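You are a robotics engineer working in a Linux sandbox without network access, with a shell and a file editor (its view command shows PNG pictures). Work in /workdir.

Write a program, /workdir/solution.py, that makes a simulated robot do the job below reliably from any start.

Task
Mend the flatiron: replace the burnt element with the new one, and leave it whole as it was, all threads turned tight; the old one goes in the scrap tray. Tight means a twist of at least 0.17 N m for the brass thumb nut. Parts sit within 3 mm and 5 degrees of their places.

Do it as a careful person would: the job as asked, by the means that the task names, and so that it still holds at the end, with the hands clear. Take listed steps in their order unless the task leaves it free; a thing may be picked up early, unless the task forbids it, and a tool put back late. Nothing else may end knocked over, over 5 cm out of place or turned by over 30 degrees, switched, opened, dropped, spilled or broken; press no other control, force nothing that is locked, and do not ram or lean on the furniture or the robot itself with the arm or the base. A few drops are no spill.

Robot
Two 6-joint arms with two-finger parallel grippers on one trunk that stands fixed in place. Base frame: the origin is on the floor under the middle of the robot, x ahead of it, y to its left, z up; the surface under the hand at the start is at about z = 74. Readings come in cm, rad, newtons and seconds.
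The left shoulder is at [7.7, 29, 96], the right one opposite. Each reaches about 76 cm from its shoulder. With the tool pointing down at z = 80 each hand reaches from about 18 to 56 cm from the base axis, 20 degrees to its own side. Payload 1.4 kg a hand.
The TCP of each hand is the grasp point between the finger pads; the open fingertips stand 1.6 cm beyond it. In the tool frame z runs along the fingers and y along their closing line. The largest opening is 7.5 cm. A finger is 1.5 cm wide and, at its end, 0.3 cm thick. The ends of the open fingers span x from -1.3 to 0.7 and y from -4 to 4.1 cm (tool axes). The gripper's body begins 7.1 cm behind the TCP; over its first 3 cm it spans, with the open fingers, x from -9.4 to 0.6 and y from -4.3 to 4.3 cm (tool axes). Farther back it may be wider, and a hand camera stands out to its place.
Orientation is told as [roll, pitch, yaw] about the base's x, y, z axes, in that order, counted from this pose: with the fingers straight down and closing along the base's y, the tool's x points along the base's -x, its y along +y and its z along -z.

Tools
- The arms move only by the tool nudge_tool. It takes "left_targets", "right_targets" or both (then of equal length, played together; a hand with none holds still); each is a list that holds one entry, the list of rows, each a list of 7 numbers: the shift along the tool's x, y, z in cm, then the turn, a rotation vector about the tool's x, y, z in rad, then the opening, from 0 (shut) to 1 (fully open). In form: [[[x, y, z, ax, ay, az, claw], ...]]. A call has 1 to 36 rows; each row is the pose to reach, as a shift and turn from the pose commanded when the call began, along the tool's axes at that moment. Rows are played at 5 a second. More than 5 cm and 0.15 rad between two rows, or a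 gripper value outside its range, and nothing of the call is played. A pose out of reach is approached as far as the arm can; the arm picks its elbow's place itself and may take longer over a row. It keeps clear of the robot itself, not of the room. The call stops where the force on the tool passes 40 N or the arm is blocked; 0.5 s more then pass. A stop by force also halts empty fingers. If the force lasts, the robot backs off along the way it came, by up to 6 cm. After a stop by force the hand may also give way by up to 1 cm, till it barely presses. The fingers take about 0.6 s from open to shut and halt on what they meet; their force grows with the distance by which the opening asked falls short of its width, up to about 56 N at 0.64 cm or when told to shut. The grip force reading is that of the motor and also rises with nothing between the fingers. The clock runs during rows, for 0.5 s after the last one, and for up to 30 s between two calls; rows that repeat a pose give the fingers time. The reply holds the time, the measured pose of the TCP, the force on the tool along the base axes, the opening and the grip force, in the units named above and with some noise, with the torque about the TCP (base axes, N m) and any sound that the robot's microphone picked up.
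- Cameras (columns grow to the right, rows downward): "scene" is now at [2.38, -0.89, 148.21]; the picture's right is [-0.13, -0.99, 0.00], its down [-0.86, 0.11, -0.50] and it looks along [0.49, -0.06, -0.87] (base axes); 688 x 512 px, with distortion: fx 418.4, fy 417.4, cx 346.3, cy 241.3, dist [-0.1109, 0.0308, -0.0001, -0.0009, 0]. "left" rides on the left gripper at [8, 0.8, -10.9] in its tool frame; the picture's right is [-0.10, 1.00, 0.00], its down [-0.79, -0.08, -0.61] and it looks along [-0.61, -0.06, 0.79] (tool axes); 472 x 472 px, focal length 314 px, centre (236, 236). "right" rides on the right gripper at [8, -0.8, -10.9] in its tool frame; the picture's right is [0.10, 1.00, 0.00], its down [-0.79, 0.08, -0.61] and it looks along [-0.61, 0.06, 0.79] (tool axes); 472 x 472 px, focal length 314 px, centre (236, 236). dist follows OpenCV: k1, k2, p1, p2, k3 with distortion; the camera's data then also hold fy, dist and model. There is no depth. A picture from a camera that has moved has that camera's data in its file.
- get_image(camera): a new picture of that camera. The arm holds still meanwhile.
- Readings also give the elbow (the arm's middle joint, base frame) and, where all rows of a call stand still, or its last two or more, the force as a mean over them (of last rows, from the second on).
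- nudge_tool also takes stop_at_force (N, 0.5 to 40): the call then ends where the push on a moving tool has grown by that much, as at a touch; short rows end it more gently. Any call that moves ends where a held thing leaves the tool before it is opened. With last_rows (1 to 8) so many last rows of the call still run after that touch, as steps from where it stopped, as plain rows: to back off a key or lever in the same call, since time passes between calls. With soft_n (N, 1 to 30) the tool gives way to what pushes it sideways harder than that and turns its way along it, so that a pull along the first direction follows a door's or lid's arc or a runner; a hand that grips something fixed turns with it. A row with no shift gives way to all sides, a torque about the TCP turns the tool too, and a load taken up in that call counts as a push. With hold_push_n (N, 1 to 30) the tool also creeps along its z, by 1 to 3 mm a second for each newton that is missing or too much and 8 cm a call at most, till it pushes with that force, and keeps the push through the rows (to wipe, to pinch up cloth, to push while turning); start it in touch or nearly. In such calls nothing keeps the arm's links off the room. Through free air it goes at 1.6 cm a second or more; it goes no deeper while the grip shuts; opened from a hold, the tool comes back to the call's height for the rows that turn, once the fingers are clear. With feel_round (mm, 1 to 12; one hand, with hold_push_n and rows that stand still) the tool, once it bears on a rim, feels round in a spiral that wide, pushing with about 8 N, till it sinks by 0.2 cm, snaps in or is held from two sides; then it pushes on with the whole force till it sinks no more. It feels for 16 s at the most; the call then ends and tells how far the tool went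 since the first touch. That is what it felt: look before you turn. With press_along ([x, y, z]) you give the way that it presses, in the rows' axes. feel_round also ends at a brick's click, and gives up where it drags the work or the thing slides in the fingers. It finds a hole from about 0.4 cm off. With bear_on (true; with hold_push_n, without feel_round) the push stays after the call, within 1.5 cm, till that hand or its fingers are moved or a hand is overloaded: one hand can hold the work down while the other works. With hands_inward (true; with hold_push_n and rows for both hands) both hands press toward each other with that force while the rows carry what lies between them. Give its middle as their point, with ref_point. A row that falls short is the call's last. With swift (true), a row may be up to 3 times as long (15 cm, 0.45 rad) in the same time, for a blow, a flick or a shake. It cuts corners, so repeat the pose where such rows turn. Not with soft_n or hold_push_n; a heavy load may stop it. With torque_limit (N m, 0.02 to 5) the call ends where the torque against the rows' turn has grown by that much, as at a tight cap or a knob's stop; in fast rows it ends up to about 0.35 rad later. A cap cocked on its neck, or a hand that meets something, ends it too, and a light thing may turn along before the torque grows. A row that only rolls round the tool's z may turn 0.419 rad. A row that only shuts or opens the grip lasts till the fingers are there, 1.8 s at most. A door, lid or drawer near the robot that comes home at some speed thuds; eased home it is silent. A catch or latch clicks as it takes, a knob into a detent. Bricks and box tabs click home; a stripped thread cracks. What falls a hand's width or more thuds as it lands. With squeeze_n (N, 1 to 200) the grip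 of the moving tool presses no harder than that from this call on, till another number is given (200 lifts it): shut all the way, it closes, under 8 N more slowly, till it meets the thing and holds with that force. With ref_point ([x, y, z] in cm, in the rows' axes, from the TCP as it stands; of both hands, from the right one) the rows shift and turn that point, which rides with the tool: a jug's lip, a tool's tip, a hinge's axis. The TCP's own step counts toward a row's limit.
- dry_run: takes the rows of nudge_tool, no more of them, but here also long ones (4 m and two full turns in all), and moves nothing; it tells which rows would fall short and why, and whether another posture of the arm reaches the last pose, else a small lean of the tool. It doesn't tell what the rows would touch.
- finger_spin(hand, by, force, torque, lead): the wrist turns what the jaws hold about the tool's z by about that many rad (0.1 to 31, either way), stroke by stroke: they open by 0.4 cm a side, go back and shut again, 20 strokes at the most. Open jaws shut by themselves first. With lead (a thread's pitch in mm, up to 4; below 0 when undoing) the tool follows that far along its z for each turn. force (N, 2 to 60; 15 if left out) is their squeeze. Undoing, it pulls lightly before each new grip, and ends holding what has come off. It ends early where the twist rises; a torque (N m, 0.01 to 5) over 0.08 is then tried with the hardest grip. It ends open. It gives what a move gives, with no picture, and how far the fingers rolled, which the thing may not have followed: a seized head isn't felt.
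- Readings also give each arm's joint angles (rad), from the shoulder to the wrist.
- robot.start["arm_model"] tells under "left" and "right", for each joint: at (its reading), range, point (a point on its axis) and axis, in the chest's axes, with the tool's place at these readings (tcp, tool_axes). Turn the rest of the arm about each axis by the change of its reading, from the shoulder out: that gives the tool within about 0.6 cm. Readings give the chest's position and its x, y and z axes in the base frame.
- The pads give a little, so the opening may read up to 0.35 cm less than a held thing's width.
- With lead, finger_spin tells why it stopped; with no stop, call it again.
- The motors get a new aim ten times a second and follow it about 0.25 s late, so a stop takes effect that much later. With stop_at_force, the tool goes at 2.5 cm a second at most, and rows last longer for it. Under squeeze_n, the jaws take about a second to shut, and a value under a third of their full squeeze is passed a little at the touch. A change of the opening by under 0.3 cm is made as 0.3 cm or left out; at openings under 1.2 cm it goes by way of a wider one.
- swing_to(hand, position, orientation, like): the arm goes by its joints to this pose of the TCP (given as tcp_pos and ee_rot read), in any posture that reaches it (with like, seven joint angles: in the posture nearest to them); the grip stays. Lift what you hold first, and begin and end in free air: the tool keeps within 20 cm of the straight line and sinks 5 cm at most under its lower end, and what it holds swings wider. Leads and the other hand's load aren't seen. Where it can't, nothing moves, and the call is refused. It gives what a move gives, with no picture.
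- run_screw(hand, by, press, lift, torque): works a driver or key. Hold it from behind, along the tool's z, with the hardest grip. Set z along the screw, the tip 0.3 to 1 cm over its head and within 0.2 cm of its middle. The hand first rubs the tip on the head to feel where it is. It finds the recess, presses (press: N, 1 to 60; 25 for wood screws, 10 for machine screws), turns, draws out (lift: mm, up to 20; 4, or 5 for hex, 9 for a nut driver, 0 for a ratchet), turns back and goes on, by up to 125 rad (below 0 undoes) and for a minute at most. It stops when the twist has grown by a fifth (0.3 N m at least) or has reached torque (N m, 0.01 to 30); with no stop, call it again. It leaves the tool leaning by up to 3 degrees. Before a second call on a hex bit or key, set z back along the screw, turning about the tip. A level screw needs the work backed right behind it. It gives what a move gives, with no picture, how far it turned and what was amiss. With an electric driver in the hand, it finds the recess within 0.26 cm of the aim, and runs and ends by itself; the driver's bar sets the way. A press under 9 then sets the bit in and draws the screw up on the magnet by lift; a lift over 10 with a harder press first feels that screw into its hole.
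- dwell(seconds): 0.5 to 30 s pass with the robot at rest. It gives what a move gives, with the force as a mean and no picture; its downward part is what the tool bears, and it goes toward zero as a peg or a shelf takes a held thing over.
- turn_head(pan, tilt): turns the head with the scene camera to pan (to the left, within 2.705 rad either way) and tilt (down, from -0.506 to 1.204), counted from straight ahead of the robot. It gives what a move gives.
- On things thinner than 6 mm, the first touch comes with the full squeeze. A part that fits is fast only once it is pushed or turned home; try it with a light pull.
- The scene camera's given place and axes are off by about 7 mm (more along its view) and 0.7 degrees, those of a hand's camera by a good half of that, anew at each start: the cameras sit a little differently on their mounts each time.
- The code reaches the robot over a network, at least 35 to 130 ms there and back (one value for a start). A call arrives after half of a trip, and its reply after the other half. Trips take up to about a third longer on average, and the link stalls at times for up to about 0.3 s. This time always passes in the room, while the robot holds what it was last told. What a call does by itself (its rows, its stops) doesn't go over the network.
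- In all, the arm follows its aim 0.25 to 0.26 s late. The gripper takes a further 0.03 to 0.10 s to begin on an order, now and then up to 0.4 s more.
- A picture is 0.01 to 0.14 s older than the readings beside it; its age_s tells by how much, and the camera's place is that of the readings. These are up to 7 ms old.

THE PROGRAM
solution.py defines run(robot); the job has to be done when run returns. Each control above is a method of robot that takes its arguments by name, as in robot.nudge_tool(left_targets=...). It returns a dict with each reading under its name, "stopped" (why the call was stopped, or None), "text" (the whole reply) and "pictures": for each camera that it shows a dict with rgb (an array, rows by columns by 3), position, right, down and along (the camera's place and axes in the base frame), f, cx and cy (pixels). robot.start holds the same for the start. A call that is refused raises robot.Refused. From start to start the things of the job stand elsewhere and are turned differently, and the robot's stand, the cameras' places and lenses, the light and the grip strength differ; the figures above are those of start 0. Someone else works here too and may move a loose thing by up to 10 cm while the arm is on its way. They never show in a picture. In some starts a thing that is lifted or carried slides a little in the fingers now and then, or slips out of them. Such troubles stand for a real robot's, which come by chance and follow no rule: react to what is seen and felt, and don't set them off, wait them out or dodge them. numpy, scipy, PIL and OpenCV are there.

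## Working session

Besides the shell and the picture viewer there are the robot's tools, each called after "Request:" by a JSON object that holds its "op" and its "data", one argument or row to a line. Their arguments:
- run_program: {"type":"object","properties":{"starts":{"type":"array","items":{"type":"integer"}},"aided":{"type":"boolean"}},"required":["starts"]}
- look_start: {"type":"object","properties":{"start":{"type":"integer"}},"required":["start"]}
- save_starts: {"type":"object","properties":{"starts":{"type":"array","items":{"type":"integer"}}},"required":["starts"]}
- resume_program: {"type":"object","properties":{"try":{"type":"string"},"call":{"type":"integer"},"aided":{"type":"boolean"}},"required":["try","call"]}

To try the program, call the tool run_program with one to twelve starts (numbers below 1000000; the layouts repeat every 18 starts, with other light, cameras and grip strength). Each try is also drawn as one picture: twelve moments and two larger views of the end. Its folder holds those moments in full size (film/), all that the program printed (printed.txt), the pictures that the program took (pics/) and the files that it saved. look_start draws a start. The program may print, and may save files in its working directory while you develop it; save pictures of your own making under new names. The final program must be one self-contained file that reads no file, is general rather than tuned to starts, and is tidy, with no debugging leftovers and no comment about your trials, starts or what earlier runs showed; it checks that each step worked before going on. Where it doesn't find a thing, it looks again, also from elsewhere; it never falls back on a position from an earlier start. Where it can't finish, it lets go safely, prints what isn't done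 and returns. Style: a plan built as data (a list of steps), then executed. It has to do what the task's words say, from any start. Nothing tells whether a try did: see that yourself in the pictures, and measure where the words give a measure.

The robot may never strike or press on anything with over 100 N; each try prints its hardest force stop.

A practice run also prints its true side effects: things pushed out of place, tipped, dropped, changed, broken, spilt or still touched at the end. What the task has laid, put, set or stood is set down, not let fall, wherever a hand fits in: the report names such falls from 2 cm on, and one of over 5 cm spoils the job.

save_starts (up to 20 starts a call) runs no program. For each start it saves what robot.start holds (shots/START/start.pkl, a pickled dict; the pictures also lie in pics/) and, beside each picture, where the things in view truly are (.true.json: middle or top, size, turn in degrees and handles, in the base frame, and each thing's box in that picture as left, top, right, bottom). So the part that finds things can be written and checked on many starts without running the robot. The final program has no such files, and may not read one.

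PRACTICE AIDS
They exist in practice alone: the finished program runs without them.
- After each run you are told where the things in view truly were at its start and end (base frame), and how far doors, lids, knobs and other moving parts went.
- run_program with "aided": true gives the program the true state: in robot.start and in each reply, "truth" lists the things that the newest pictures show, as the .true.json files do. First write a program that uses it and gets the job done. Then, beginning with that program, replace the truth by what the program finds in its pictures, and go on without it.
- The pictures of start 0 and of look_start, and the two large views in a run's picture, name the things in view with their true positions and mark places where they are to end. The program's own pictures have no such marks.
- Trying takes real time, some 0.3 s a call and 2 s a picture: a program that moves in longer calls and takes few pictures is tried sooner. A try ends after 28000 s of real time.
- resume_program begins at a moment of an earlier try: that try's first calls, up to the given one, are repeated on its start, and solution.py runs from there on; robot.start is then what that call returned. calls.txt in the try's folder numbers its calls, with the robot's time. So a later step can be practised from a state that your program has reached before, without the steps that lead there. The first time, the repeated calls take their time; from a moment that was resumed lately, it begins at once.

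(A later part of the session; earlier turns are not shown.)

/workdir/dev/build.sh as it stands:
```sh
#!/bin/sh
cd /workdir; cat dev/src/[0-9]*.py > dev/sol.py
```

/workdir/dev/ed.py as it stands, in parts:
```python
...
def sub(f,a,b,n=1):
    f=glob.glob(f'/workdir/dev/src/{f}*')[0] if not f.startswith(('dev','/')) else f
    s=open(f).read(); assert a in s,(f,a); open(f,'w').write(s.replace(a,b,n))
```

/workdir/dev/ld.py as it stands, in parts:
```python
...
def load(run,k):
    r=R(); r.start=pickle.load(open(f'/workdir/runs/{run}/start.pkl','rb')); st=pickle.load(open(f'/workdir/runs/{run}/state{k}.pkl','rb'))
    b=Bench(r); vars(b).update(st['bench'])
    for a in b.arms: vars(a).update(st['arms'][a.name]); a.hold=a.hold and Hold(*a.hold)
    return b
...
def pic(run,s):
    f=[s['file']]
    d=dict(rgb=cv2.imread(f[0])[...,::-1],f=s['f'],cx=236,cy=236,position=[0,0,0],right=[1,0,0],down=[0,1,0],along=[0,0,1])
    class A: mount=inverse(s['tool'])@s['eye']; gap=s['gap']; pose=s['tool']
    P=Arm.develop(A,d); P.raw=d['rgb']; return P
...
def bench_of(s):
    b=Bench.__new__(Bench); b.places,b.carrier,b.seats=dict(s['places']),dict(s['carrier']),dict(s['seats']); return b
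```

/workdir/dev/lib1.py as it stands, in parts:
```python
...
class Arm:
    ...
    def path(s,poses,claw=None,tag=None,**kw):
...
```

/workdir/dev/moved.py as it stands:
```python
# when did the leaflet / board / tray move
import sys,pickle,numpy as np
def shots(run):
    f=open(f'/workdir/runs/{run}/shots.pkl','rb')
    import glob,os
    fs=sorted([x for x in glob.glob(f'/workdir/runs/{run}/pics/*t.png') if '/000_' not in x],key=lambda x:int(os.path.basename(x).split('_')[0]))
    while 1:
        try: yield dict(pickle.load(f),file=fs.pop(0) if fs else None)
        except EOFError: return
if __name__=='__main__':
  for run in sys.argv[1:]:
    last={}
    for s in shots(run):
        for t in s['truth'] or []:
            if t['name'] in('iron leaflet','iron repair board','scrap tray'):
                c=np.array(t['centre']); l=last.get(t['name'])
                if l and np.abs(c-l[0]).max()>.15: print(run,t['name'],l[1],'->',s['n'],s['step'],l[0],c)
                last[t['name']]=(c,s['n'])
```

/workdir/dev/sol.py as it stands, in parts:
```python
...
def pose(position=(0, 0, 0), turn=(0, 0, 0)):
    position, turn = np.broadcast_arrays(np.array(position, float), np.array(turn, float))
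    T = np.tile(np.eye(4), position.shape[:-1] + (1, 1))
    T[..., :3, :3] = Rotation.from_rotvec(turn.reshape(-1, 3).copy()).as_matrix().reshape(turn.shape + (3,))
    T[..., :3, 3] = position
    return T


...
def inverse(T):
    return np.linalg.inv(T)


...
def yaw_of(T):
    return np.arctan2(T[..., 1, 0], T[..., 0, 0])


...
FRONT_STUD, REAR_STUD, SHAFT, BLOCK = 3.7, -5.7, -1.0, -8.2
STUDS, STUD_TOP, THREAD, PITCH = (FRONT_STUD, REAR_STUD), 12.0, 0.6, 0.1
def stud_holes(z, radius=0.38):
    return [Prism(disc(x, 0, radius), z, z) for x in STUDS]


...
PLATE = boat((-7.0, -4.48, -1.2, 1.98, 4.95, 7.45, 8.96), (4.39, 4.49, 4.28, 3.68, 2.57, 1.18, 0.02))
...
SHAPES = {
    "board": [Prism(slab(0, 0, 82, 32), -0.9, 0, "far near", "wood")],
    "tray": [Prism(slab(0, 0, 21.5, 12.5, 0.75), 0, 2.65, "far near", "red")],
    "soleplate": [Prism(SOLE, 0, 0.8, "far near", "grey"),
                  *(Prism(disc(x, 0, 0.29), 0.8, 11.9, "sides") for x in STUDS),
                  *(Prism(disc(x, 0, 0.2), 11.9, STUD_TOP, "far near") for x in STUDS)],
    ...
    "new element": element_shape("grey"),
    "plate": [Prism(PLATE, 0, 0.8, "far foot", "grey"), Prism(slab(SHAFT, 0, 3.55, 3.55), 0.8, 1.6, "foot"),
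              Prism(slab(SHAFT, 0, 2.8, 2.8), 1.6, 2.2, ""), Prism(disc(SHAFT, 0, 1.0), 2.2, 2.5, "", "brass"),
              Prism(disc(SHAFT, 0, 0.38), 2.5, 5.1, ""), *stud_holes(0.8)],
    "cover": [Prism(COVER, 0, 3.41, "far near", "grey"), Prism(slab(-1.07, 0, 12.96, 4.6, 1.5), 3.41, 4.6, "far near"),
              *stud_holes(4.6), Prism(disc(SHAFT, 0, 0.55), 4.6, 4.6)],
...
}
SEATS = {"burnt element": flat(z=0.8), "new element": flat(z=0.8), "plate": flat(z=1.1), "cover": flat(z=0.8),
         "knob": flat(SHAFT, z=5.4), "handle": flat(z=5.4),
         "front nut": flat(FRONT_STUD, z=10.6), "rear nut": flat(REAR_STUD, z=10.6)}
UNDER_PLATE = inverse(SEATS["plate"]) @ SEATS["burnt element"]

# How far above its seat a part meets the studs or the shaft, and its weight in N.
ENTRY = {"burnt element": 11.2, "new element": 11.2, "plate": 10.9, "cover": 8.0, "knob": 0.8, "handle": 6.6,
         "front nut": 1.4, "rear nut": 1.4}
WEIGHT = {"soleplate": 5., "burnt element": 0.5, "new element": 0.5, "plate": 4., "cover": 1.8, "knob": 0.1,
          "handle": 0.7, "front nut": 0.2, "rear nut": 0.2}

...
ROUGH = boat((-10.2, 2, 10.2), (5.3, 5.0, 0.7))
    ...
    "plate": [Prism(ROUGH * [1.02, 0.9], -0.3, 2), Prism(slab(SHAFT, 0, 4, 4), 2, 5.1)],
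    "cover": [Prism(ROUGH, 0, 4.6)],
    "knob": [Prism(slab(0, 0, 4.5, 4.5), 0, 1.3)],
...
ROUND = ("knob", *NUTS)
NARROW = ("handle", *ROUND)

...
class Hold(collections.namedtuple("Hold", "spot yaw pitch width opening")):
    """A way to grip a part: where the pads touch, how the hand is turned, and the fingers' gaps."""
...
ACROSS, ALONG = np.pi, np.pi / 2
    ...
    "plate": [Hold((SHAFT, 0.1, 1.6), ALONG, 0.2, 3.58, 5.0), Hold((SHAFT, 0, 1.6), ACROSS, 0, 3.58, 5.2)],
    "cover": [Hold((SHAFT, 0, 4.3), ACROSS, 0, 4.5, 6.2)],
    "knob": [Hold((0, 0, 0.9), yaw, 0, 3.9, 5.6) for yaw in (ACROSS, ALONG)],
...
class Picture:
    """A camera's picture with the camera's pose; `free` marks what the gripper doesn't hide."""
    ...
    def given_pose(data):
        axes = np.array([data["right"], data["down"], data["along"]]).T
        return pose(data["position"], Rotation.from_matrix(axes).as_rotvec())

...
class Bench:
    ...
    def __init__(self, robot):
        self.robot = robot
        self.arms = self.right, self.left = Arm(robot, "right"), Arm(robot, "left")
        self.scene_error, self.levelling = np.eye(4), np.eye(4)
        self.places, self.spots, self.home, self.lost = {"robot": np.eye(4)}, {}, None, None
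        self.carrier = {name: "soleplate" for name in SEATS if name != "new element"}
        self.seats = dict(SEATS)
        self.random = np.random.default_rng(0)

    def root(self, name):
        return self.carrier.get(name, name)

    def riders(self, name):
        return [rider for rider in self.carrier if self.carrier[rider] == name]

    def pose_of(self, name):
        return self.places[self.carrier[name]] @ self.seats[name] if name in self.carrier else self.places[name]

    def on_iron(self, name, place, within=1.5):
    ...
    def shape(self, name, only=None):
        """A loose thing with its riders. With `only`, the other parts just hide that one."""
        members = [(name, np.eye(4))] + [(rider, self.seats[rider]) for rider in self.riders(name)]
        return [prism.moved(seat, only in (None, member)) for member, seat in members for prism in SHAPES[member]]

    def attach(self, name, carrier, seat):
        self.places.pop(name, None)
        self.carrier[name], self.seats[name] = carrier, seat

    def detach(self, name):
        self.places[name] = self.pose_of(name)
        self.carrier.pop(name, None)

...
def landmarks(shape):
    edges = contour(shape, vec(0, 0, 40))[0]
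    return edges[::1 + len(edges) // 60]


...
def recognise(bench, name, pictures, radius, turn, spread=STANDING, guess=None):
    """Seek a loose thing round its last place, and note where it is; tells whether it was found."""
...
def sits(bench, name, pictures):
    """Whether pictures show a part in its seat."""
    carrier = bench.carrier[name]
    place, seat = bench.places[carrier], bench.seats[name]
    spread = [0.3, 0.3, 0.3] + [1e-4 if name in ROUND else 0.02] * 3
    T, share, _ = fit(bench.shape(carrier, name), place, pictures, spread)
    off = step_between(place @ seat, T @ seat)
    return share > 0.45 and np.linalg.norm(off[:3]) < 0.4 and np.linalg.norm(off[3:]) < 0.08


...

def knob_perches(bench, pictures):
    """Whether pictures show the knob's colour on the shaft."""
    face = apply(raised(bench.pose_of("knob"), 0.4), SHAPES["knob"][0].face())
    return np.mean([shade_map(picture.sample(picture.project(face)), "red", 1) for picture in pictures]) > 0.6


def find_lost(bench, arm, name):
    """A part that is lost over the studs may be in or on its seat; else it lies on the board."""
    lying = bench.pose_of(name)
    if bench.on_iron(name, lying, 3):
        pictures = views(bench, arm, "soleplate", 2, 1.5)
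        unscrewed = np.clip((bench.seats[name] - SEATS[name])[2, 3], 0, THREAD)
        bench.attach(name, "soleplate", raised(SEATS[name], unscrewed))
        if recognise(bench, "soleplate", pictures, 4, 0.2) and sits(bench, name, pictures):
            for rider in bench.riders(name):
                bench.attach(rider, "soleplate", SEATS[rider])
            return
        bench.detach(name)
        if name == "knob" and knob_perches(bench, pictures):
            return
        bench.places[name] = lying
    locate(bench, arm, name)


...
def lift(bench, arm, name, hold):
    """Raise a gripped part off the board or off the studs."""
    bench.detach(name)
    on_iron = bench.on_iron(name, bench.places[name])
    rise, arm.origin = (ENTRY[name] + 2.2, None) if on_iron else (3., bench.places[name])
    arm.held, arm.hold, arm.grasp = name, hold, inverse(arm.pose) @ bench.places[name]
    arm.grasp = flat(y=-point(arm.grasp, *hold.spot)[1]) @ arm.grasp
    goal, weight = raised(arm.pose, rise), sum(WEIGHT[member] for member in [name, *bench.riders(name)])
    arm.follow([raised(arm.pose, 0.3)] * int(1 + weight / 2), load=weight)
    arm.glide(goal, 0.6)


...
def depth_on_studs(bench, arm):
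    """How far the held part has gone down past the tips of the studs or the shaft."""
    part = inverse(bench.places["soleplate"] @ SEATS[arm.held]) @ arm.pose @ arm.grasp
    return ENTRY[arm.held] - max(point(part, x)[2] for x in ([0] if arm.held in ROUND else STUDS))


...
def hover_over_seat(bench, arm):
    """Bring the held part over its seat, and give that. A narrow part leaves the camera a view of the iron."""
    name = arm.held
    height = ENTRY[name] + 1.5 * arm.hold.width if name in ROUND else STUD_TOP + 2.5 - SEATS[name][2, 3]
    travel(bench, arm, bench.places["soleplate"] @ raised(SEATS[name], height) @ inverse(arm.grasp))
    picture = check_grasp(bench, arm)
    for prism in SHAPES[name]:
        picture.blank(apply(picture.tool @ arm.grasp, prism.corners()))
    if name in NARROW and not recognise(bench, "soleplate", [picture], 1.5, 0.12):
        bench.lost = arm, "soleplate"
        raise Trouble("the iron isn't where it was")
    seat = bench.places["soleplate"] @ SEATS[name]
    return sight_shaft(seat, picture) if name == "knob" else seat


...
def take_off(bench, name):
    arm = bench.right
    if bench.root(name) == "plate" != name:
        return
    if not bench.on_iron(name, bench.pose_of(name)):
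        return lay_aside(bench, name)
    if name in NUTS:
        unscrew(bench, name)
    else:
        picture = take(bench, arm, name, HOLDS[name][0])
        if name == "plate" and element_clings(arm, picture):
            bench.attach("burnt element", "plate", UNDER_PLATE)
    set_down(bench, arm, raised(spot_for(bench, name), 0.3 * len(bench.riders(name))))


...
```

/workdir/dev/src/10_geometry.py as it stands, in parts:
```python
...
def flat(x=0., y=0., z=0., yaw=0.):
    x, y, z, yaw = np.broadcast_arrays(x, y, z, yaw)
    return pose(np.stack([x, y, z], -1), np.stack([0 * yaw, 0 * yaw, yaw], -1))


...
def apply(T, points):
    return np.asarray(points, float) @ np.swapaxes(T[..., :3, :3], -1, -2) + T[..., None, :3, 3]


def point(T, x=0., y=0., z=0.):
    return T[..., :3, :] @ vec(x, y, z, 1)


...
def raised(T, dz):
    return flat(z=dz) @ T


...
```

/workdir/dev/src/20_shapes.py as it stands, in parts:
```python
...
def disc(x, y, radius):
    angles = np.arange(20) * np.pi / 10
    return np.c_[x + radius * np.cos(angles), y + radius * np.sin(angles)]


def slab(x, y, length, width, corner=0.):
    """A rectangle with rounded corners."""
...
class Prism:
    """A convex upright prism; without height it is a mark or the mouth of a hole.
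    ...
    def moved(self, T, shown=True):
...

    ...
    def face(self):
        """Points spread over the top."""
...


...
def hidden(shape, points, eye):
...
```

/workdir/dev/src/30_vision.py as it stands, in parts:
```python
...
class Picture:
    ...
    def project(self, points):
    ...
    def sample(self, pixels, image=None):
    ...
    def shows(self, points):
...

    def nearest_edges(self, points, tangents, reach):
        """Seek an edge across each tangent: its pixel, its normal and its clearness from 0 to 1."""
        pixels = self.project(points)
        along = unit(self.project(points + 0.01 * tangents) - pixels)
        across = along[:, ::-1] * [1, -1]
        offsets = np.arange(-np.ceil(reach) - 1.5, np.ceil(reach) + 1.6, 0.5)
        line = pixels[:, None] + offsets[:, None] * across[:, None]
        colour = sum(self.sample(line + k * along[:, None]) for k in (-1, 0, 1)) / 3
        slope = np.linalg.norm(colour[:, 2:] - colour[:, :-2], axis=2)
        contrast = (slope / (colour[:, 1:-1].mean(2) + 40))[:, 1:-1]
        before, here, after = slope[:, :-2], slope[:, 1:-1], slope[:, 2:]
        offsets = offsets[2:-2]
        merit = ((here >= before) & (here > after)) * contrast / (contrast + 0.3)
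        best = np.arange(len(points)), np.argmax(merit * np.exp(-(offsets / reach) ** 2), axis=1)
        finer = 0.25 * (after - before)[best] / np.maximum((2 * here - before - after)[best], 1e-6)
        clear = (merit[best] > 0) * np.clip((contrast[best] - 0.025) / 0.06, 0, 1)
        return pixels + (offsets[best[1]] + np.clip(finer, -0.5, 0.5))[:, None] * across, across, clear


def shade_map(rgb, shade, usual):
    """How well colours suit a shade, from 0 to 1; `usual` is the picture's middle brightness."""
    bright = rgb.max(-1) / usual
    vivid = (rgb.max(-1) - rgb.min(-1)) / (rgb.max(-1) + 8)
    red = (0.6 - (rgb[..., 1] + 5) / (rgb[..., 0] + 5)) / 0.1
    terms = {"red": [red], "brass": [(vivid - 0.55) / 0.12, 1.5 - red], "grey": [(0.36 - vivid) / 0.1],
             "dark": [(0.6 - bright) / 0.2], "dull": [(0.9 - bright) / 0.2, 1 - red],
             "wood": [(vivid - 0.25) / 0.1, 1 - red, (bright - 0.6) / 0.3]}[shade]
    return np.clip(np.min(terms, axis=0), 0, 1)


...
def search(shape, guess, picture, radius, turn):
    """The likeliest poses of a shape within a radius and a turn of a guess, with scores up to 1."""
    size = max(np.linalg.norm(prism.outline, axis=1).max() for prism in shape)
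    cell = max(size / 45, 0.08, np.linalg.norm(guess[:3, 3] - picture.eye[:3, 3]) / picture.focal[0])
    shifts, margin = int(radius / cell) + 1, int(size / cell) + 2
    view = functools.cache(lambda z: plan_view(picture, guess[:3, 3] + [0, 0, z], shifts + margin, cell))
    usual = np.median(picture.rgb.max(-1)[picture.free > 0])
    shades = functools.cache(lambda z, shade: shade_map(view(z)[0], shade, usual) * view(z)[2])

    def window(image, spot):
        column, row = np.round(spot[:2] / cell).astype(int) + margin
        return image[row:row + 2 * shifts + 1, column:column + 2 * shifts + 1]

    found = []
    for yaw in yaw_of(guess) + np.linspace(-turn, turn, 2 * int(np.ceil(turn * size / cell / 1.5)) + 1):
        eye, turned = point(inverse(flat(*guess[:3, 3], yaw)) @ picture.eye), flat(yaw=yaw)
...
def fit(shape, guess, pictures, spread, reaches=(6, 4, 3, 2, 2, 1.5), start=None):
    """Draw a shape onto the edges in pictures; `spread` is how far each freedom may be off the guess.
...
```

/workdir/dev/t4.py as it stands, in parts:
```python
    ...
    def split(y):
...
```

```bash
cd /workdir; cat dev/dbg.py; cat dev/mk.py
```

```text
# ================= dev layer =================
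import pickle, time, base64, traceback, sys
np.set_printoptions(precision=2, suppress=True, linewidth=250)
class D: n=0; t0=time.time(); clock=0; pic=0; truth=[]; f=None; recs=[]; bench=None; step=''
def log(*a):
    if D.f is None: D.f=open('log.txt','w')
    print(f'{D.n:4d} {D.clock:6.1f}',*a,file=D.f,flush=True)
def pp(T): return f'[{T[0,3]:.2f} {T[1,3]:.2f} {T[2,3]:.2f} y{np.degrees(yaw_of(T)):.1f} t{np.degrees(T[:2,2]).round(1)}]'
def ss(s): return f'{s[:3]}{np.degrees(s[3:]).round(1)}'
def tlog(*names):
    for t in D.truth or []:
        if not names or any(n.split()[-1] in t['name'] for n in names):
            if 'leaflet' not in t['name']: log('      T',t['name'],t.get('centre'),t['yaw'],t.get('tilt'),t.get('foot_top_z'))
class Proxy:
    def __init__(s,r): s.r=r; s.start=r.start; s.Refused=r.Refused
    def __getattr__(s,k):
        def call(**kw):
            D.n+=1; o=getattr(s.r,k)(**kw); D.clock=o.get('clock',D.clock); D.truth=o.get('truth')
            x=[l for l in o['text'].split('\n') if l and not l.startswith(('clock','left','right','chest','head','truth'))]
            if x and k!='get_image': log('   TEXT',x)
            return o
        return call
def overlay(tag,pictures,items):
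    ims=[]
    for P in pictures[:3]:
        s=1.5; im=cv2.resize((255*(P.rgb/255)**.7).astype(np.uint8)[...,::-1],None,fx=s,fy=s)
        for shape,T in items:
            p=apply(T,contour(shape,point(inverse(T)@P.eye))[0])
            if len(p):
                for a in (P.project(p[P.shows(p)])+.5)*s-.5: cv2.circle(im,tuple((a*16).astype(int)),14,(0,255,0),-1,cv2.LINE_AA,4)
        ims.append(im[::-1,::-1] if im.shape[0]==im.shape[1] else im)
    D.pic+=1; nm=f'o{D.n:04d}_{tag.replace(" ","_")}'; cv2.imwrite(nm+'.jpg',np.hstack(ims),[1,80]); return nm
def state(b): return dict(bench={k:(None if k=='lost' else v) for k,v in vars(b).items() if k not in('robot','arms','left','right')},arms={a.name:{k:(tuple(v) if isinstance(v,Hold) else v) for k,v in vars(a).items() if k!='robot'} for a in b.arms},n=D.n)
def wrapf(owner,name):
    def deco(g):
        f=getattr(owner,name) if owner else globals()[name]
        w=lambda *a,**k:g(f,*a,**k)
        setattr(owner,name,w) if owner else globals().__setitem__(name,w)
    return deco
@wrapf(Arm,'follow')
def _(f,a,aims,**k):
    try: f(a,aims,**k)
    finally: log('  ',a.name[0],'/'.join(x.name for x in traceback.extract_stack()[-9:-2] if x.name[0] not in '_<')[-38:],len(aims),pp(a.pose),'lag',ss(step_between(a.aim,a.pose)),'F',a.reply[a.name+'_contact_force'],'tw',a.twist,'g',a.gap,a.reply[a.name+'_gripper_force'])
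@wrapf(Arm,'photograph')
def _(f,a):
    P=f(a); P.n=D.n; b=D.bench
    with open('shots.pkl','ab') as o: pickle.dump(dict(n=D.n,arm=a.name,step=D.step,eye=P.eye,tool=P.tool,gap=a.gap,f=P.focal[0],held=a.held,grasp=a.grasp,places=b.places,carrier=b.carrier,seats=b.seats,truth=D.truth),o)
    return P
@wrapf(None,'fit')
def _(f,*a,**k): o=f(*a,**k); D.recs.append(o); return o
@wrapf(None,'search')
def _(f,*a,**k): o=f(*a,**k); D.scores=[s for s,_ in o]; return o
@wrapf(None,'recognise')
def _(f,b,name,pics,*a,**k):
    D.recs=[]; old=b.places.get(name,np.eye(4)); t=time.process_time(); ok=f(b,name,pics,*a,**k); T=D.recs[-1][0]
    log('SEE',name,ok,pp(T),'d',ss(step_between(old,T)),'score',np.array(D.scores),'share',np.array([r[1] for r in D.recs]),'view',np.array([r[2] for r in D.recs]),f'{time.process_time()-t:.1f}s',overlay('see '+name,pics,[(b.shape(name),T)])); tlog(name); return ok
@wrapf(None,'check_grasp')
def _(f,b,a):
    D.recs=[]; old=a.grasp; P=f(b,a)
    log('GRASP',a.held,'d',ss(step_between(old,a.grasp)),'nom',ss(step_between(inverse(a.hold.tool),a.grasp)),'share',np.array([r[1] for r in D.recs]),pp(a.pose@a.grasp),overlay('grasp '+a.held,[P],[(b.shape(a.held),P.tool@a.grasp)])); tlog(a.held); return P
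@wrapf(None,'sits')
def _(f,b,name,pics):
    ok=f(b,name,pics); c=b.carrier[name]; T,q,v=D.recs[-1]
    log('SITS',name,ok,ss(step_between(b.places[c]@b.seats[name],T@b.seats[name])),round(q,2),round(v,2),overlay('sits '+name,pics,[(b.shape(c,name),T)])); tlog(name,'soleplate'); return ok
@wrapf(None,'depth_on_studs')
def _(f,b,a):
    d=f(b,a)
    if getattr(D,'dn',0)!=D.n: D.dn=D.n; log('DEPTH',a.held,round(d,2),pp(inverse(b.places['soleplate']@SEATS[a.held])@a.pose@a.grasp)); tlog(a.held,'soleplate')
    return d
@wrapf(None,'lower')
def _(f,a,place,*x):
    try: return f(a,place,*x)
    finally: log('LOWER',a.held,pp(inverse(place)@a.pose@a.grasp)); tlog(a.held,'soleplate')
@wrapf(None,'wind_back')
def _(f,b,name,*x):
    o=f(b,name,*x); log('WIND',name,round(turns_out(b,name),2),pp(b.places['soleplate']),np.array(D.recs[-1][1:])); tlog(name,'soleplate'); return o
@wrapf(None,'turn_tight')
def _(f,b,name):
    tlog(name); o=f(b,name); log('TIGHT',name,o); tlog(name,'soleplate'); return o
@wrapf(None,'recover')
def _(f,b,*x):
    log('RECOVER'); tlog(); D.fails=getattr(D,'fails',0)+1
    if D.fails>MAXFAIL: raise KeyboardInterrupt
    return f(b,*x)
@wrapf(Trouble,'__init__')
def _(f,s,*a): f(s,*a); log('TROUBLE',*a)
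@wrapf(None,'carry_out')
def _(f,b,title,*x):
    D.bench=b; D.step=title; k=TITLES.index(title); log('STEP',k,title,int(time.time()-D.t0)); pickle.dump(state(b),open(f'state{k}.pkl','wb'))
    if k==STOP: raise KeyboardInterrupt
    if k==5: log('SPOTS',{n:pp(T) for n,T in b.spots.items()},[np.degrees(a.offsets) for a in b.arms])
    return f(b,title,*x)
TITLES=[s[0] for s in PLAN]+["let go safely"]
@wrapf(None,'run')
def _(f,robot):
    r=Proxy(robot)
    if RESUME:
        k,st,start=pickle.loads(base64.b64decode(RESUME)); r.start=start; D.n=st['n']; del PLAN[:k]
        for c in start['pictures'].values(): c['rgb']=np.zeros(c['rgb'],np.uint8)
        @wrapf(Bench,'__init__')
        def _(g,b,robot):
            g(b,robot); vars(b).update(st['bench'])
            for a in b.arms: vars(a).update(st['arms'][a.name]); a.hold=a.hold and Hold(*a.hold)
    else: pickle.dump(robot.start,open('start.pkl','wb'))
    try: f(r)
    except KeyboardInterrupt: print('dev stop at',D.step)
    except Exception: log(traceback.format_exc()); print('CRASH',D.step,traceback.format_exc()[-300:])
    import resource; log('END',int(time.time()-D.t0),resource.getrusage(0).ru_maxrss//1000,'MB cpu',int(time.process_time()))
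@wrapf(None,'sight_shaft')
def _(f,seat,P):
    T=f(seat,P); log('SHAFT',point(inverse(seat)@T),np.array([r[1]*r[2] for r in D.recs[-9:]]),overlay('shaft',[P],[([Prism(disc(0,0,.3),.8,.8)],T)])); tlog('thermostat','knob','soleplate'); return T
@wrapf(None,'recognise_nut')
def _(f,b,name,pics):
    D.recs=[]; ok=f(b,name,pics); R=D.recs[:50*len(pics)]; sh=np.array([r[1] for r in R]).reshape(50,-1); ti=np.degrees([tilt_of(r[0]) for r in R[::len(pics)]]); k=sh.mean(1).argmax(); T=b.places[name] if ok else R[k*len(pics)][0]
    log('NUT',name,ok,point(T,z=.81),'tilt',ti[k].round(),sh[k],'other',sh.mean(1)[abs(ti-ti[k])>25].max().round(2),overlay('nut',pics,[(NUT,T)])); tlog(name); return ok
@wrapf(None,'element_clings')
def _(f,*a): o=f(*a); log('CLINGS',o,D.recs[-1][1]); return o
@wrapf(None,'take')
def _(f,b,a,name,hold): log('TAKE',a.name,name,round(hold.yaw,1),round(hold.pitch,2),round(float(hold_ease(b,a,name,hold,b.pose_of(name))),1)); return f(b,a,name,hold)
@wrapf(None,'feel_tip')
def _(f,*a): log('FEEL'); f(*a); log('FELT')
# python dev/mk.py [stop=K] [fail=N] [resume=run:step]  -> solution.py with dev layer
import sys,os,pickle,base64
o=dict(a.split('=') for a in sys.argv[1:]); os.system('sh /workdir/dev/build.sh'); R=None
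if 'resume' in o:
    run,k=o['resume'].split(':'); st=pickle.load(open(f'runs/{run}/state{k}.pkl','rb')); start=pickle.load(open(f'runs/{o.get("base",run)}/start.pkl','rb'))
    for c in start['pictures'].values(): c['rgb']=c['rgb'].shape
    R=base64.b64encode(pickle.dumps((int(k),st,start))); print('resume call',st['n'])
open('solution.py','w').write(open('dev/sol.py').read()+f'\nSTOP={o.get("stop")}; MAXFAIL={o.get("fail",99)}; RESUME={R}\n'+open('dev/dbg.py').read()+(open(o['extra']).read() if 'extra' in o else ''))
```

```bash
cd /workdir; python - <<'E'
import json,numpy as np,sys
sys.path.insert(0,'dev')
from sol import *
np.set_printoptions(precision=2,suppress=True)
M=pose((8,-.8,-10.9),Rotation.from_matrix(np.array([[.1,1,0],[-.79,.08,-.61],[-.61,.06,.79]]).T).as_rotvec())
for n in (316,327,340,343,365,386,404):
    d=json.load(open(f'runs/024_start113/pics/{n}_right.json')); T=Picture.given_pose(d)@inverse(M); print(n,T[:3,3],T[:3,2],np.degrees(yaw_of(T)))
E
awk '$1>=303 && $1<=366' runs/024_start113/calls.txt | awk '{printf "%s:%s:%s ", $1,$2,substr($4,1,3)} END {print ""}'; ls runs/024_start113/film
```

```text
316 [ 32.9  -49.25  79.39] [-0.07  0.03 -1.  ] 68.08428670792169
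327 [ 36.61 -28.37  90.91] [-0.08 -0.01 -1.  ] -125.52972058250299
340 [ 36.54 -28.62  93.89] [-0.08 -0.01 -1.  ] -124.86942227063606
343 [40.11 -5.91 82.66] [-0.07 -0.02 -1.  ] 160.27421861369703
365 [39.83 -5.79 82.12] [-0.07 -0.02 -1.  ] 159.96834582291052
386 [39.92 -5.86 82.17] [-0.07 -0.02 -1.  ] 159.8940579457684
404 [40.07 -5.7  86.04] [-0.05 -0.03 -1.  ] 159.8301728903831
303:435.9:nud 304:435.9:get 305:439.4:nud 306:440.2:nud 307:440.2:get 308:441.6:nud 309:445.7:nud 310:446.7:nud 311:450.9:nud 312:451.9:nud 313:456.1:nud 314:457.0:nud 315:461.2:nud 316:462.1:nud 317:466.3:nud 318:467.3:nud 319:471.4:nud 320:472.4:nud 321:476.5:nud 322:477.7:nud 323:481.9:nud 324:482.8:nud 325:483.6:nud 326:484.6:nud 327:484.6:get 328:485.9:nud 329:490.1:nud 330:491.0:nud 331:495.2:nud 332:496.1:nud 333:500.3:nud 334:501.3:nud 335:505.4:nud 336:506.4:nud 337:510.5:nud 338:511.5:nud 339:515.6:nud 340:516.6:nud 341:520.8:nud 342:521.9:nud 343:526.1:nud 344:527.0:nud 345:527.8:nud 346:528.8:nud 347:528.8:get 348:530.1:nud 349:534.3:nud 350:535.3:nud 351:539.4:nud 352:540.4:nud 353:544.5:nud 354:545.5:nud 355:546.2:nud 356:547.2:nud 357:548.4:nud 358:549.5:nud 359:552.5:nud 360:553.2:swi 361:554.0:swi 362:557.5:nud 363:558.3:nud 364:558.4:get 365:559.7:nud 366:560.5:nud 
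00_0s.png
01_35s.png
02_86s.png
03_147s.png
04_209s.png
05_327s.png
06_456s.png
07_701s.png
08_819s.png
09_956s.png
10_1182s.png
11_1370s.png
```

```bash
cd /workdir; python - <<'E'
import cv2,numpy as np
a=cv2.imread('runs/024_start113/film/06_456s.png'); print(a.shape)
a=cv2.resize(a,(int(a.shape[1]*472/a.shape[0]),472))
ims=[(255*(cv2.imread(f'runs/024_start113/pics/{n}_right.png')[::-1,::-1]/255)**.55).astype(np.uint8) for n in (343,386)]
cv2.imwrite('view/m.png',np.hstack([a]+ims))
E
```

```text
(400, 640, 3)
```

View /workdir/view/m.png

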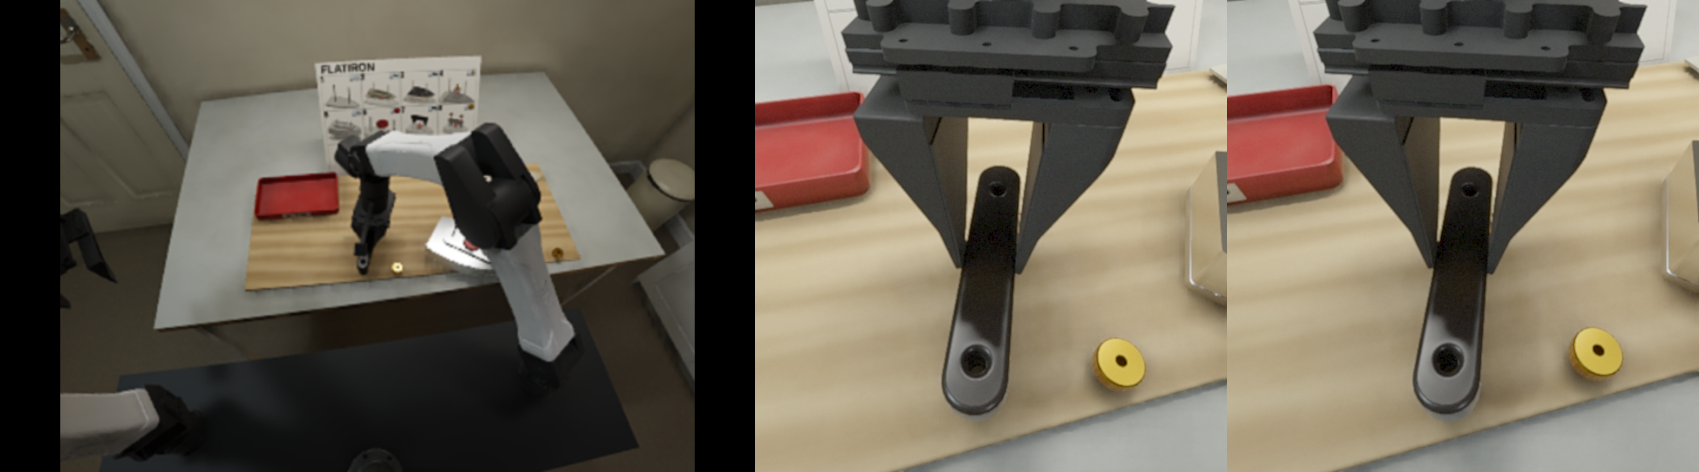

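```bash
cd /workdir/dev; cat > t33.py <<'E'
from ld import *
import collections
res=collections.defaultdict(list)
for run in sorted(glob.glob('/workdir/runs/02[123]_start*')):
    run=run.split('/')[-1]
    for s in shots(run):
        if s['held'] or 'soleplate' not in s['places'] or s['step'].startswith(('calib','measure')): continue
        b=bench_of(s); on=set(b.riders('soleplate'))
        top=[n for n in ('handle','knob','cover','plate','new element') if n in on]; top=top[0] if top else 'bare'
        if 'front nut' in on or 'rear nut' in on: continue
        P=pic(run,s); T=b.places['soleplate']
        if P.shows(apply(T,landmarks(b.shape('soleplate')))).mean()<.45 or np.linalg.norm(point(T)-point(P.eye))>35: continue
        usual=np.median(P.rgb.max(-1)[P.free>0])
        if top in('plate','new element','bare'):
            f=apply(T@SEATS['plate'],SHAPES['plate'][0].face()); f=f[P.shows(f)]
            res['bright '+top].append(np.median(P.sample(P.project(f)).max(-1))/usual)
        nxt={'bare':'new element','new element':'plate','plate':'cover','cover':'knob','knob':'handle','handle':'front nut'}[top]
        for n,tag in ((top,'pos'),(nxt,'neg'))+((('plate','negbare'),) if top=='bare' else ()):
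            if n=='bare': continue
            b=bench_of(s); b.attach(n,'soleplate',SEATS[n])
            spread = [0.3, 0.3, 0.3] + [1e-4 if n in ROUND else 0.02] * 3
            res[f'share {n} {tag}'].append(fit(b.shape('soleplate',n),T,[P],spread)[1]); res[f'sits {n} {tag}'].append(sits(b,n,[P]))
for k in sorted(res):
    v=np.array(res[k],float); print(k.ljust(28),len(v),np.percentile(v,[0,10,50,90,100]) if 'sits' not in k else v.mean().round(2))
E
python t33.py
```

```text
bright bare                  10 [1.13 1.15 1.36 1.57 1.59]
bright new element           38 [0.94 0.96 1.06 1.29 1.34]
bright plate                 126 [0.2  0.27 0.39 0.65 0.91]
share cover neg              126 [0.16 0.27 0.32 0.37 0.43]
share cover pos              213 [0.67 0.73 0.8  0.88 0.97]
share front nut neg          54 [0.26 0.39 0.48 0.55 0.63]
share handle neg             56 [0.09 0.15 0.22 0.39 0.95]
share handle pos             54 [0.82 0.91 0.94 0.97 0.98]
share knob neg               213 [0.04 0.16 0.23 0.37 0.74]
share knob pos               56 [0.31 0.86 0.94 0.99 1.  ]
share new element neg        10 [0.24 0.27 0.49 0.51 0.53]
share new element pos        38 [0.74 0.78 0.91 0.96 0.98]
share plate neg              38 [0.56 0.59 0.67 0.78 0.81]
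share plate negbare          10 [0.33 0.34 0.37 0.38 0.38]
share plate pos              126 [0.13 0.46 0.88 0.99 1.  ]
sits cover neg               126 0.0
sits cover pos               213 1.0
sits front nut neg           54 0.63
sits handle neg              56 0.04
sits handle pos              54 1.0
sits knob neg                213 0.01
sits knob pos                56 0.96
sits new element neg         10 0.0
sits new element pos         38 0.92
sits plate neg               38 0.53
sits plate negbare           10 0.0
sits plate pos               126 0.8
```

```bash
cd /workdir/dev; cat > t34.py <<'E'
from ld import *
import collections
res=collections.defaultdict(list)
def colour(b,n,P,shade=None):
    shape=b.shape('soleplate',n); T=b.places['soleplate']; prism=next(p for p in shape if p.shade)
    f=prism.face(); f=apply(T,f[~hidden(shape,f,point(inverse(T)@P.eye))])
    f=f[P.shows(f)] if len(f) else f
    if not len(f): return np.nan
    usual=np.median(P.rgb.max(-1)[P.free>0]); rgb=P.sample(P.project(f))
    if n=='plate': return np.minimum(shade_map(rgb,'grey',usual),np.clip((1-rgb.max(-1)/usual)/.2,0,1)).mean()
    return shade_map(rgb,prism.shade,usual).mean()
for run in sorted(glob.glob('/workdir/runs/02[123]_start*')):
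    run=run.split('/')[-1]
    for s in shots(run):
        if s['held'] or 'soleplate' not in s['places'] or s['step'].startswith(('calib','measure','undo','tighten')): continue
        b=bench_of(s); on=set(b.riders('soleplate'))
        top=[n for n in ('front nut','handle','knob','cover','plate','new element') if n in on]; top=top[0] if top else 'bare'
        P=pic(run,s); T=b.places['soleplate']
        if P.shows(apply(T,landmarks(b.shape('soleplate')))).mean()<.45 or np.linalg.norm(point(T)-point(P.eye))>40: continue
        nxt={'bare':'new element','new element':'plate','plate':'cover','cover':'knob','knob':'handle','handle':'front nut'}.get(top)
        cases=[(top,'pos'),(nxt,'neg')] if not s['step'].startswith('inspect') else [(n,'inspect') for n in ('cover','knob','handle','front nut','rear nut')]
        for n,tag in cases:
            if n in('bare',None): continue
            b=bench_of(s); b.attach(n,'soleplate',SEATS[n]); res[f'{n} {tag}'].append(colour(b,n,P))
for k in sorted(res):
    v=np.array(res[k],float); print(k.ljust(28),len(v),np.isnan(v).sum(),np.nanpercentile(v,[0,3,10,50,90,97,100]))
E
python t34.py
```

```text
cover inspect                48 0 [0.92 0.95 1.   1.   1.   1.   1.  ]
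cover neg                    136 0 [0.62 0.68 0.74 0.83 0.87 0.98 1.  ]
cover pos                    238 0 [0.43 0.7  0.75 0.92 1.   1.   1.  ]
front nut inspect            48 0 [0.   0.   0.   0.99 1.   1.   1.  ]
front nut neg                60 2 [0.   0.   0.   0.   0.   0.   0.13]
front nut pos                171 0 [0.   0.34 0.6  1.   1.   1.   1.  ]
handle inspect               48 0 [0.09 0.14 0.48 0.83 1.   1.   1.  ]
handle neg                   56 0 [0.   0.   0.   0.06 0.11 0.27 1.  ]
handle pos                   60 0 [0.58 0.6  0.63 0.91 1.   1.   1.  ]
knob inspect                 48 0 [0.   0.   0.14 0.87 1.   1.   1.  ]
knob neg                     238 0 [0.   0.   0.   0.   0.56 0.82 1.  ]
knob pos                     56 0 [0.08 0.48 0.8  1.   1.   1.   1.  ]
new element neg              10 0 [1. 1. 1. 1. 1. 1. 1.]
new element pos              38 0 [0.94 0.98 1.   1.   1.   1.   1.  ]
plate neg                    38 0 [0.   0.07 0.08 0.26 0.34 0.37 0.4 ]
plate pos                    136 0 [0.49 0.57 0.64 1.   1.   1.   1.  ]
rear nut inspect             48 0 [0.   0.   0.   0.93 1.   1.   1.  ]
```

```bash
cd /workdir; cat dev/ed.py; cat > /tmp/e.py <<'E'
import sys; sys.path.insert(0,'/workdir/dev')
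from ed import sub
sub('25','''    "plate": [Prism(PLATE, 0, 0.8, "far foot", "grey"), Prism(slab(SHAFT, 0, 3.55, 3.55), 0.8, 1.6, "foot"),
              Prism(slab(SHAFT, 0, 2.8, 2.8), 1.6, 2.2, ""), Prism(disc(SHAFT, 0, 1.0), 2.2, 2.5, "", "brass"),
              Prism(disc(SHAFT, 0, 0.38), 2.5, 5.1, ""), *stud_holes(0.8)],
''','''    "plate": [Prism(PLATE, 0, 0.8, "far foot", "slate"), Prism(slab(SHAFT, 0, 3.55, 3.55), 0.8, 1.6, "foot"),
              *stud_holes(0.8)],
    "thermostat": [Prism(disc(0, 0, 1.0), 1.4, 1.7, "far foot", "brass"), Prism(disc(0, 0, 0.38), 1.7, 4.3, ""),
                   Prism(slab(0, 0, 2.8, 2.8), 0, 1.4, "far near")],
''')
sub('25','''"plate": flat(z=1.1), "cover": flat(z=0.8),
         "knob"''','''"plate": flat(z=1.1), "cover": flat(z=0.8),
         "thermostat": flat(SHAFT, z=1.9), "knob"''')
sub('25','''UNDER_PLATE = inverse(SEATS["plate"]) @ SEATS["burnt element"]''','''UNDER_PLATE, IN_PLATE = (inverse(SEATS["plate"]) @ SEATS[name] for name in ("burnt element", "thermostat"))''')
sub('25','''# How far above its seat a part meets the studs or the shaft, and its weight in N.
ENTRY = {"burnt element": 11.2, "new element": 11.2, "plate": 10.9, "cover": 8.0, "knob": 0.8, "handle": 6.6,
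         "front nut": 1.4, "rear nut": 1.4}
WEIGHT = {"soleplate": 5., "burnt element": 0.5, "new element": 0.5, "plate": 4., "cover": 1.8, "knob": 0.1,
          "handle": 0.7, "front nut": 0.2, "rear nut": 0.2}''','''# How far above its seat a part meets the studs, the shaft or the pocket, and its weight in N.
ENTRY = {"burnt element": 11.2, "new element": 11.2, "plate": 10.9, "thermostat": 0.8, "cover": 8.0, "knob": 0.8,
         "handle": 6.6, "front nut": 1.4, "rear nut": 1.4}
WEIGHT = {"soleplate": 5., "burnt element": 0.5, "new element": 0.5, "plate": 3.7, "thermostat": 0.3, "cover": 1.8,
          "knob": 0.1, "handle": 0.7, "front nut": 0.2, "rear nut": 0.2}''')
sub('25','''    "cover": [Prism(ROUGH, 0, 4.6)],''','''    "thermostat": [Prism(slab(0, 0, 3.5, 3.5), 0, 4.3)],
    "cover": [Prism(ROUGH, 0, 4.6)],''')
sub('25','''NARROW = ("handle", *ROUND)''','''SMALL = ("thermostat", *ROUND)
NARROW = ("handle", *SMALL)''')
sub('25','''    "cover": [Hold(''','''    "thermostat": [Hold((0, 0, 1.45), yaw, pitch, 2.8, 4.4) for yaw, pitch in ((ALONG, 0.2), (ACROSS, 0))],
    "cover": [Hold(''')
sub('30','''    terms = {"red": [red], "brass": [(vivid - 0.55) / 0.12, 1.5 - red], "grey": [(0.36 - vivid) / 0.1],
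             "dark": [(0.6 - bright) / 0.2], "dull": [(0.9 - bright) / 0.2, 1 - red],
''','''    grey = (0.36 - vivid) / 0.1
    terms = {"red": [red], "brass": [(vivid - 0.55) / 0.12, 1.5 - red], "grey": [grey], "dark": [(0.6 - bright) / 0.2],
             "slate": [grey, (1 - bright) / 0.2], "dull": [(0.9 - bright) / 0.2, 1 - red],
''')
sub('30','''    def nearest_edges(''','''    def brightness(self):
        return np.median(self.rgb.max(-1)[self.free > 0])

    def nearest_edges(''')
sub('30','''    usual = np.median(picture.rgb.max(-1)[picture.free > 0])
    shades = functools.cache(lambda z, shade: shade_map(view(z)[0], shade, usual) * view(z)[2])''','''    shades = functools.cache(lambda z, shade: shade_map(view(z)[0], shade, picture.brightness()) * view(z)[2])''')
sub('50','''        self.seats = dict(SEATS)
''','''        self.seats = dict(SEATS)
        self.attach("thermostat", "plate", IN_PLATE)
''')
sub('50','''        return self.carrier.get(name, name)

    def riders(self, name):
        return [rider for rider in self.carrier if self.carrier[rider] == name]

    def pose_of(self, name):
        return self.places[self.carrier[name]] @ self.seats[name] if name in self.carrier else self.places[name]
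''','''        return self.root(self.carrier[name]) if name in self.carrier else name

    def members(self, name):
        """A loose thing and the parts that ride on it."""
        return [name] + [rider for rider in self.carrier if self.root(rider) == name]

    def on_root(self, name):
        return self.on_root(self.carrier[name]) @ self.seats[name] if name in self.carrier else np.eye(4)

    def pose_of(self, name):
        return self.places[self.root(name)] @ self.on_root(name)
''')
sub('50','''        members = [(name, np.eye(4))] + [(rider, self.seats[rider]) for rider in self.riders(name)]
        return [prism.moved(seat, only in (None, member)) for member, seat in members for prism in SHAPES[member]]
''','''        return [prism.moved(self.on_root(member), only in (None, member))
                for member in self.members(name) for prism in SHAPES[member]]
''')
sub('60','''    carrier = bench.carrier[name]
    place, seat = bench.places[carrier], bench.seats[name]
    spread = [0.3, 0.3, 0.3] + [1e-4 if name in ROUND else 0.02] * 3
    T, share, _ = fit(bench.shape(carrier, name), place, pictures, spread)''','''    place, seat = bench.places["soleplate"], bench.on_root(name)
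    spread = [0.3, 0.3, 0.3] + [1e-4 if name in SMALL else 0.02] * 3
    T, share, _ = fit(bench.shape("soleplate", name), place, pictures, spread)''')
sub('60','''def knob_perches(bench, pictures):
    """Whether pictures show the knob's colour on the shaft."""
    face = apply(raised(bench.pose_of("knob"), 0.4), SHAPES["knob"][0].face())
    return np.mean([shade_map(picture.sample(picture.project(face)), "red", 1) for picture in pictures]) > 0.6
''','''def shade_share(name, place, pictures):
    """How much of a part's top at this place has the part's shade in the pictures."""
    top = SHAPES[name][0]
    return np.mean([shade_map(picture.sample(picture.project(apply(place, top.face()))), top.shade,
                              picture.brightness()) for picture in pictures])
''')
sub('60','''        if recognise(bench, "soleplate", pictures, 4, 0.2) and sits(bench, name, pictures):
            for rider in bench.riders(name):
                bench.attach(rider, "soleplate", SEATS[rider])
            return
        bench.detach(name)
        if name == "knob" and knob_perches(bench, pictures):
''','''        if (recognise(bench, "soleplate", pictures, 4, 0.2) and sits(bench, name, pictures)
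                and shade_share(name, bench.pose_of(name), pictures) > 0.4):
            return
        bench.detach(name)
        if name == "knob" and shade_share(name, raised(bench.pose_of(name), 0.4), pictures) > 0.6:
''')
sub('70','''sum(WEIGHT[member] for member in [name, *bench.riders(name)])''','''sum(WEIGHT[member] for member in bench.members(name))''')
sub('70','''([0] if arm.held in ROUND else STUDS)''','''([0] if arm.held in SMALL else STUDS)''')
sub('70','''past the tips of the studs or the shaft."""''','''past the tips of the studs, the shaft's tip or the pocket's rim."""''')
sub('70','''arm.hold.width if name in ROUND else''','''arm.hold.width if name in SMALL else''')
sub('70','''0.3 * len(bench.riders(name))))''','''0.3 * (bench.carrier.get("burnt element") == name)))''')
E
python /tmp/e.py; grep -n "riders" dev/src/* dev/dbg.py dev/t8.py dev/t31.py
```

```text
import glob
def sub(f,a,b,n=1):
    f=glob.glob(f'/workdir/dev/src/{f}*')[0] if not f.startswith(('dev','/')) else f
    s=open(f).read(); assert a in s,(f,a); open(f,'w').write(s.replace(a,b,n))
dev/src/50_bench.py:50:        """A loose thing with its riders. With `only`, the other parts just hide that one."""
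dev/src/80_plan.py:29:    set_down(bench, arm, raised(spot_for(bench, name), 0.3 * len(bench.riders(name))))Traceback (most recent call last):
  File "/tmp/e.py", line 102, in <module>
    sub('70','''0.3 * len(bench.riders(name))))''','''0.3 * (bench.carrier.get("burnt element") == name)))''')
    ~~~^^^^^^^^^^^^^^^^^^^^^^^^^^^^^^^^^^^^^^^^^^^^^^^^^^^^^^^^^^^^^^^^^^^^^^^^^^^^^^^^^^^^^^^^^^^^^^^^^^^^^^^
  File "/workdir/dev/ed.py", line 4, in sub
    s=open(f).read(); assert a in s,(f,a); open(f,'w').write(s.replace(a,b,n))
                             ^^^^^^
AssertionError: ('/workdir/dev/src/70_handling.py', '0.3 * len(bench.riders(name))))')
```

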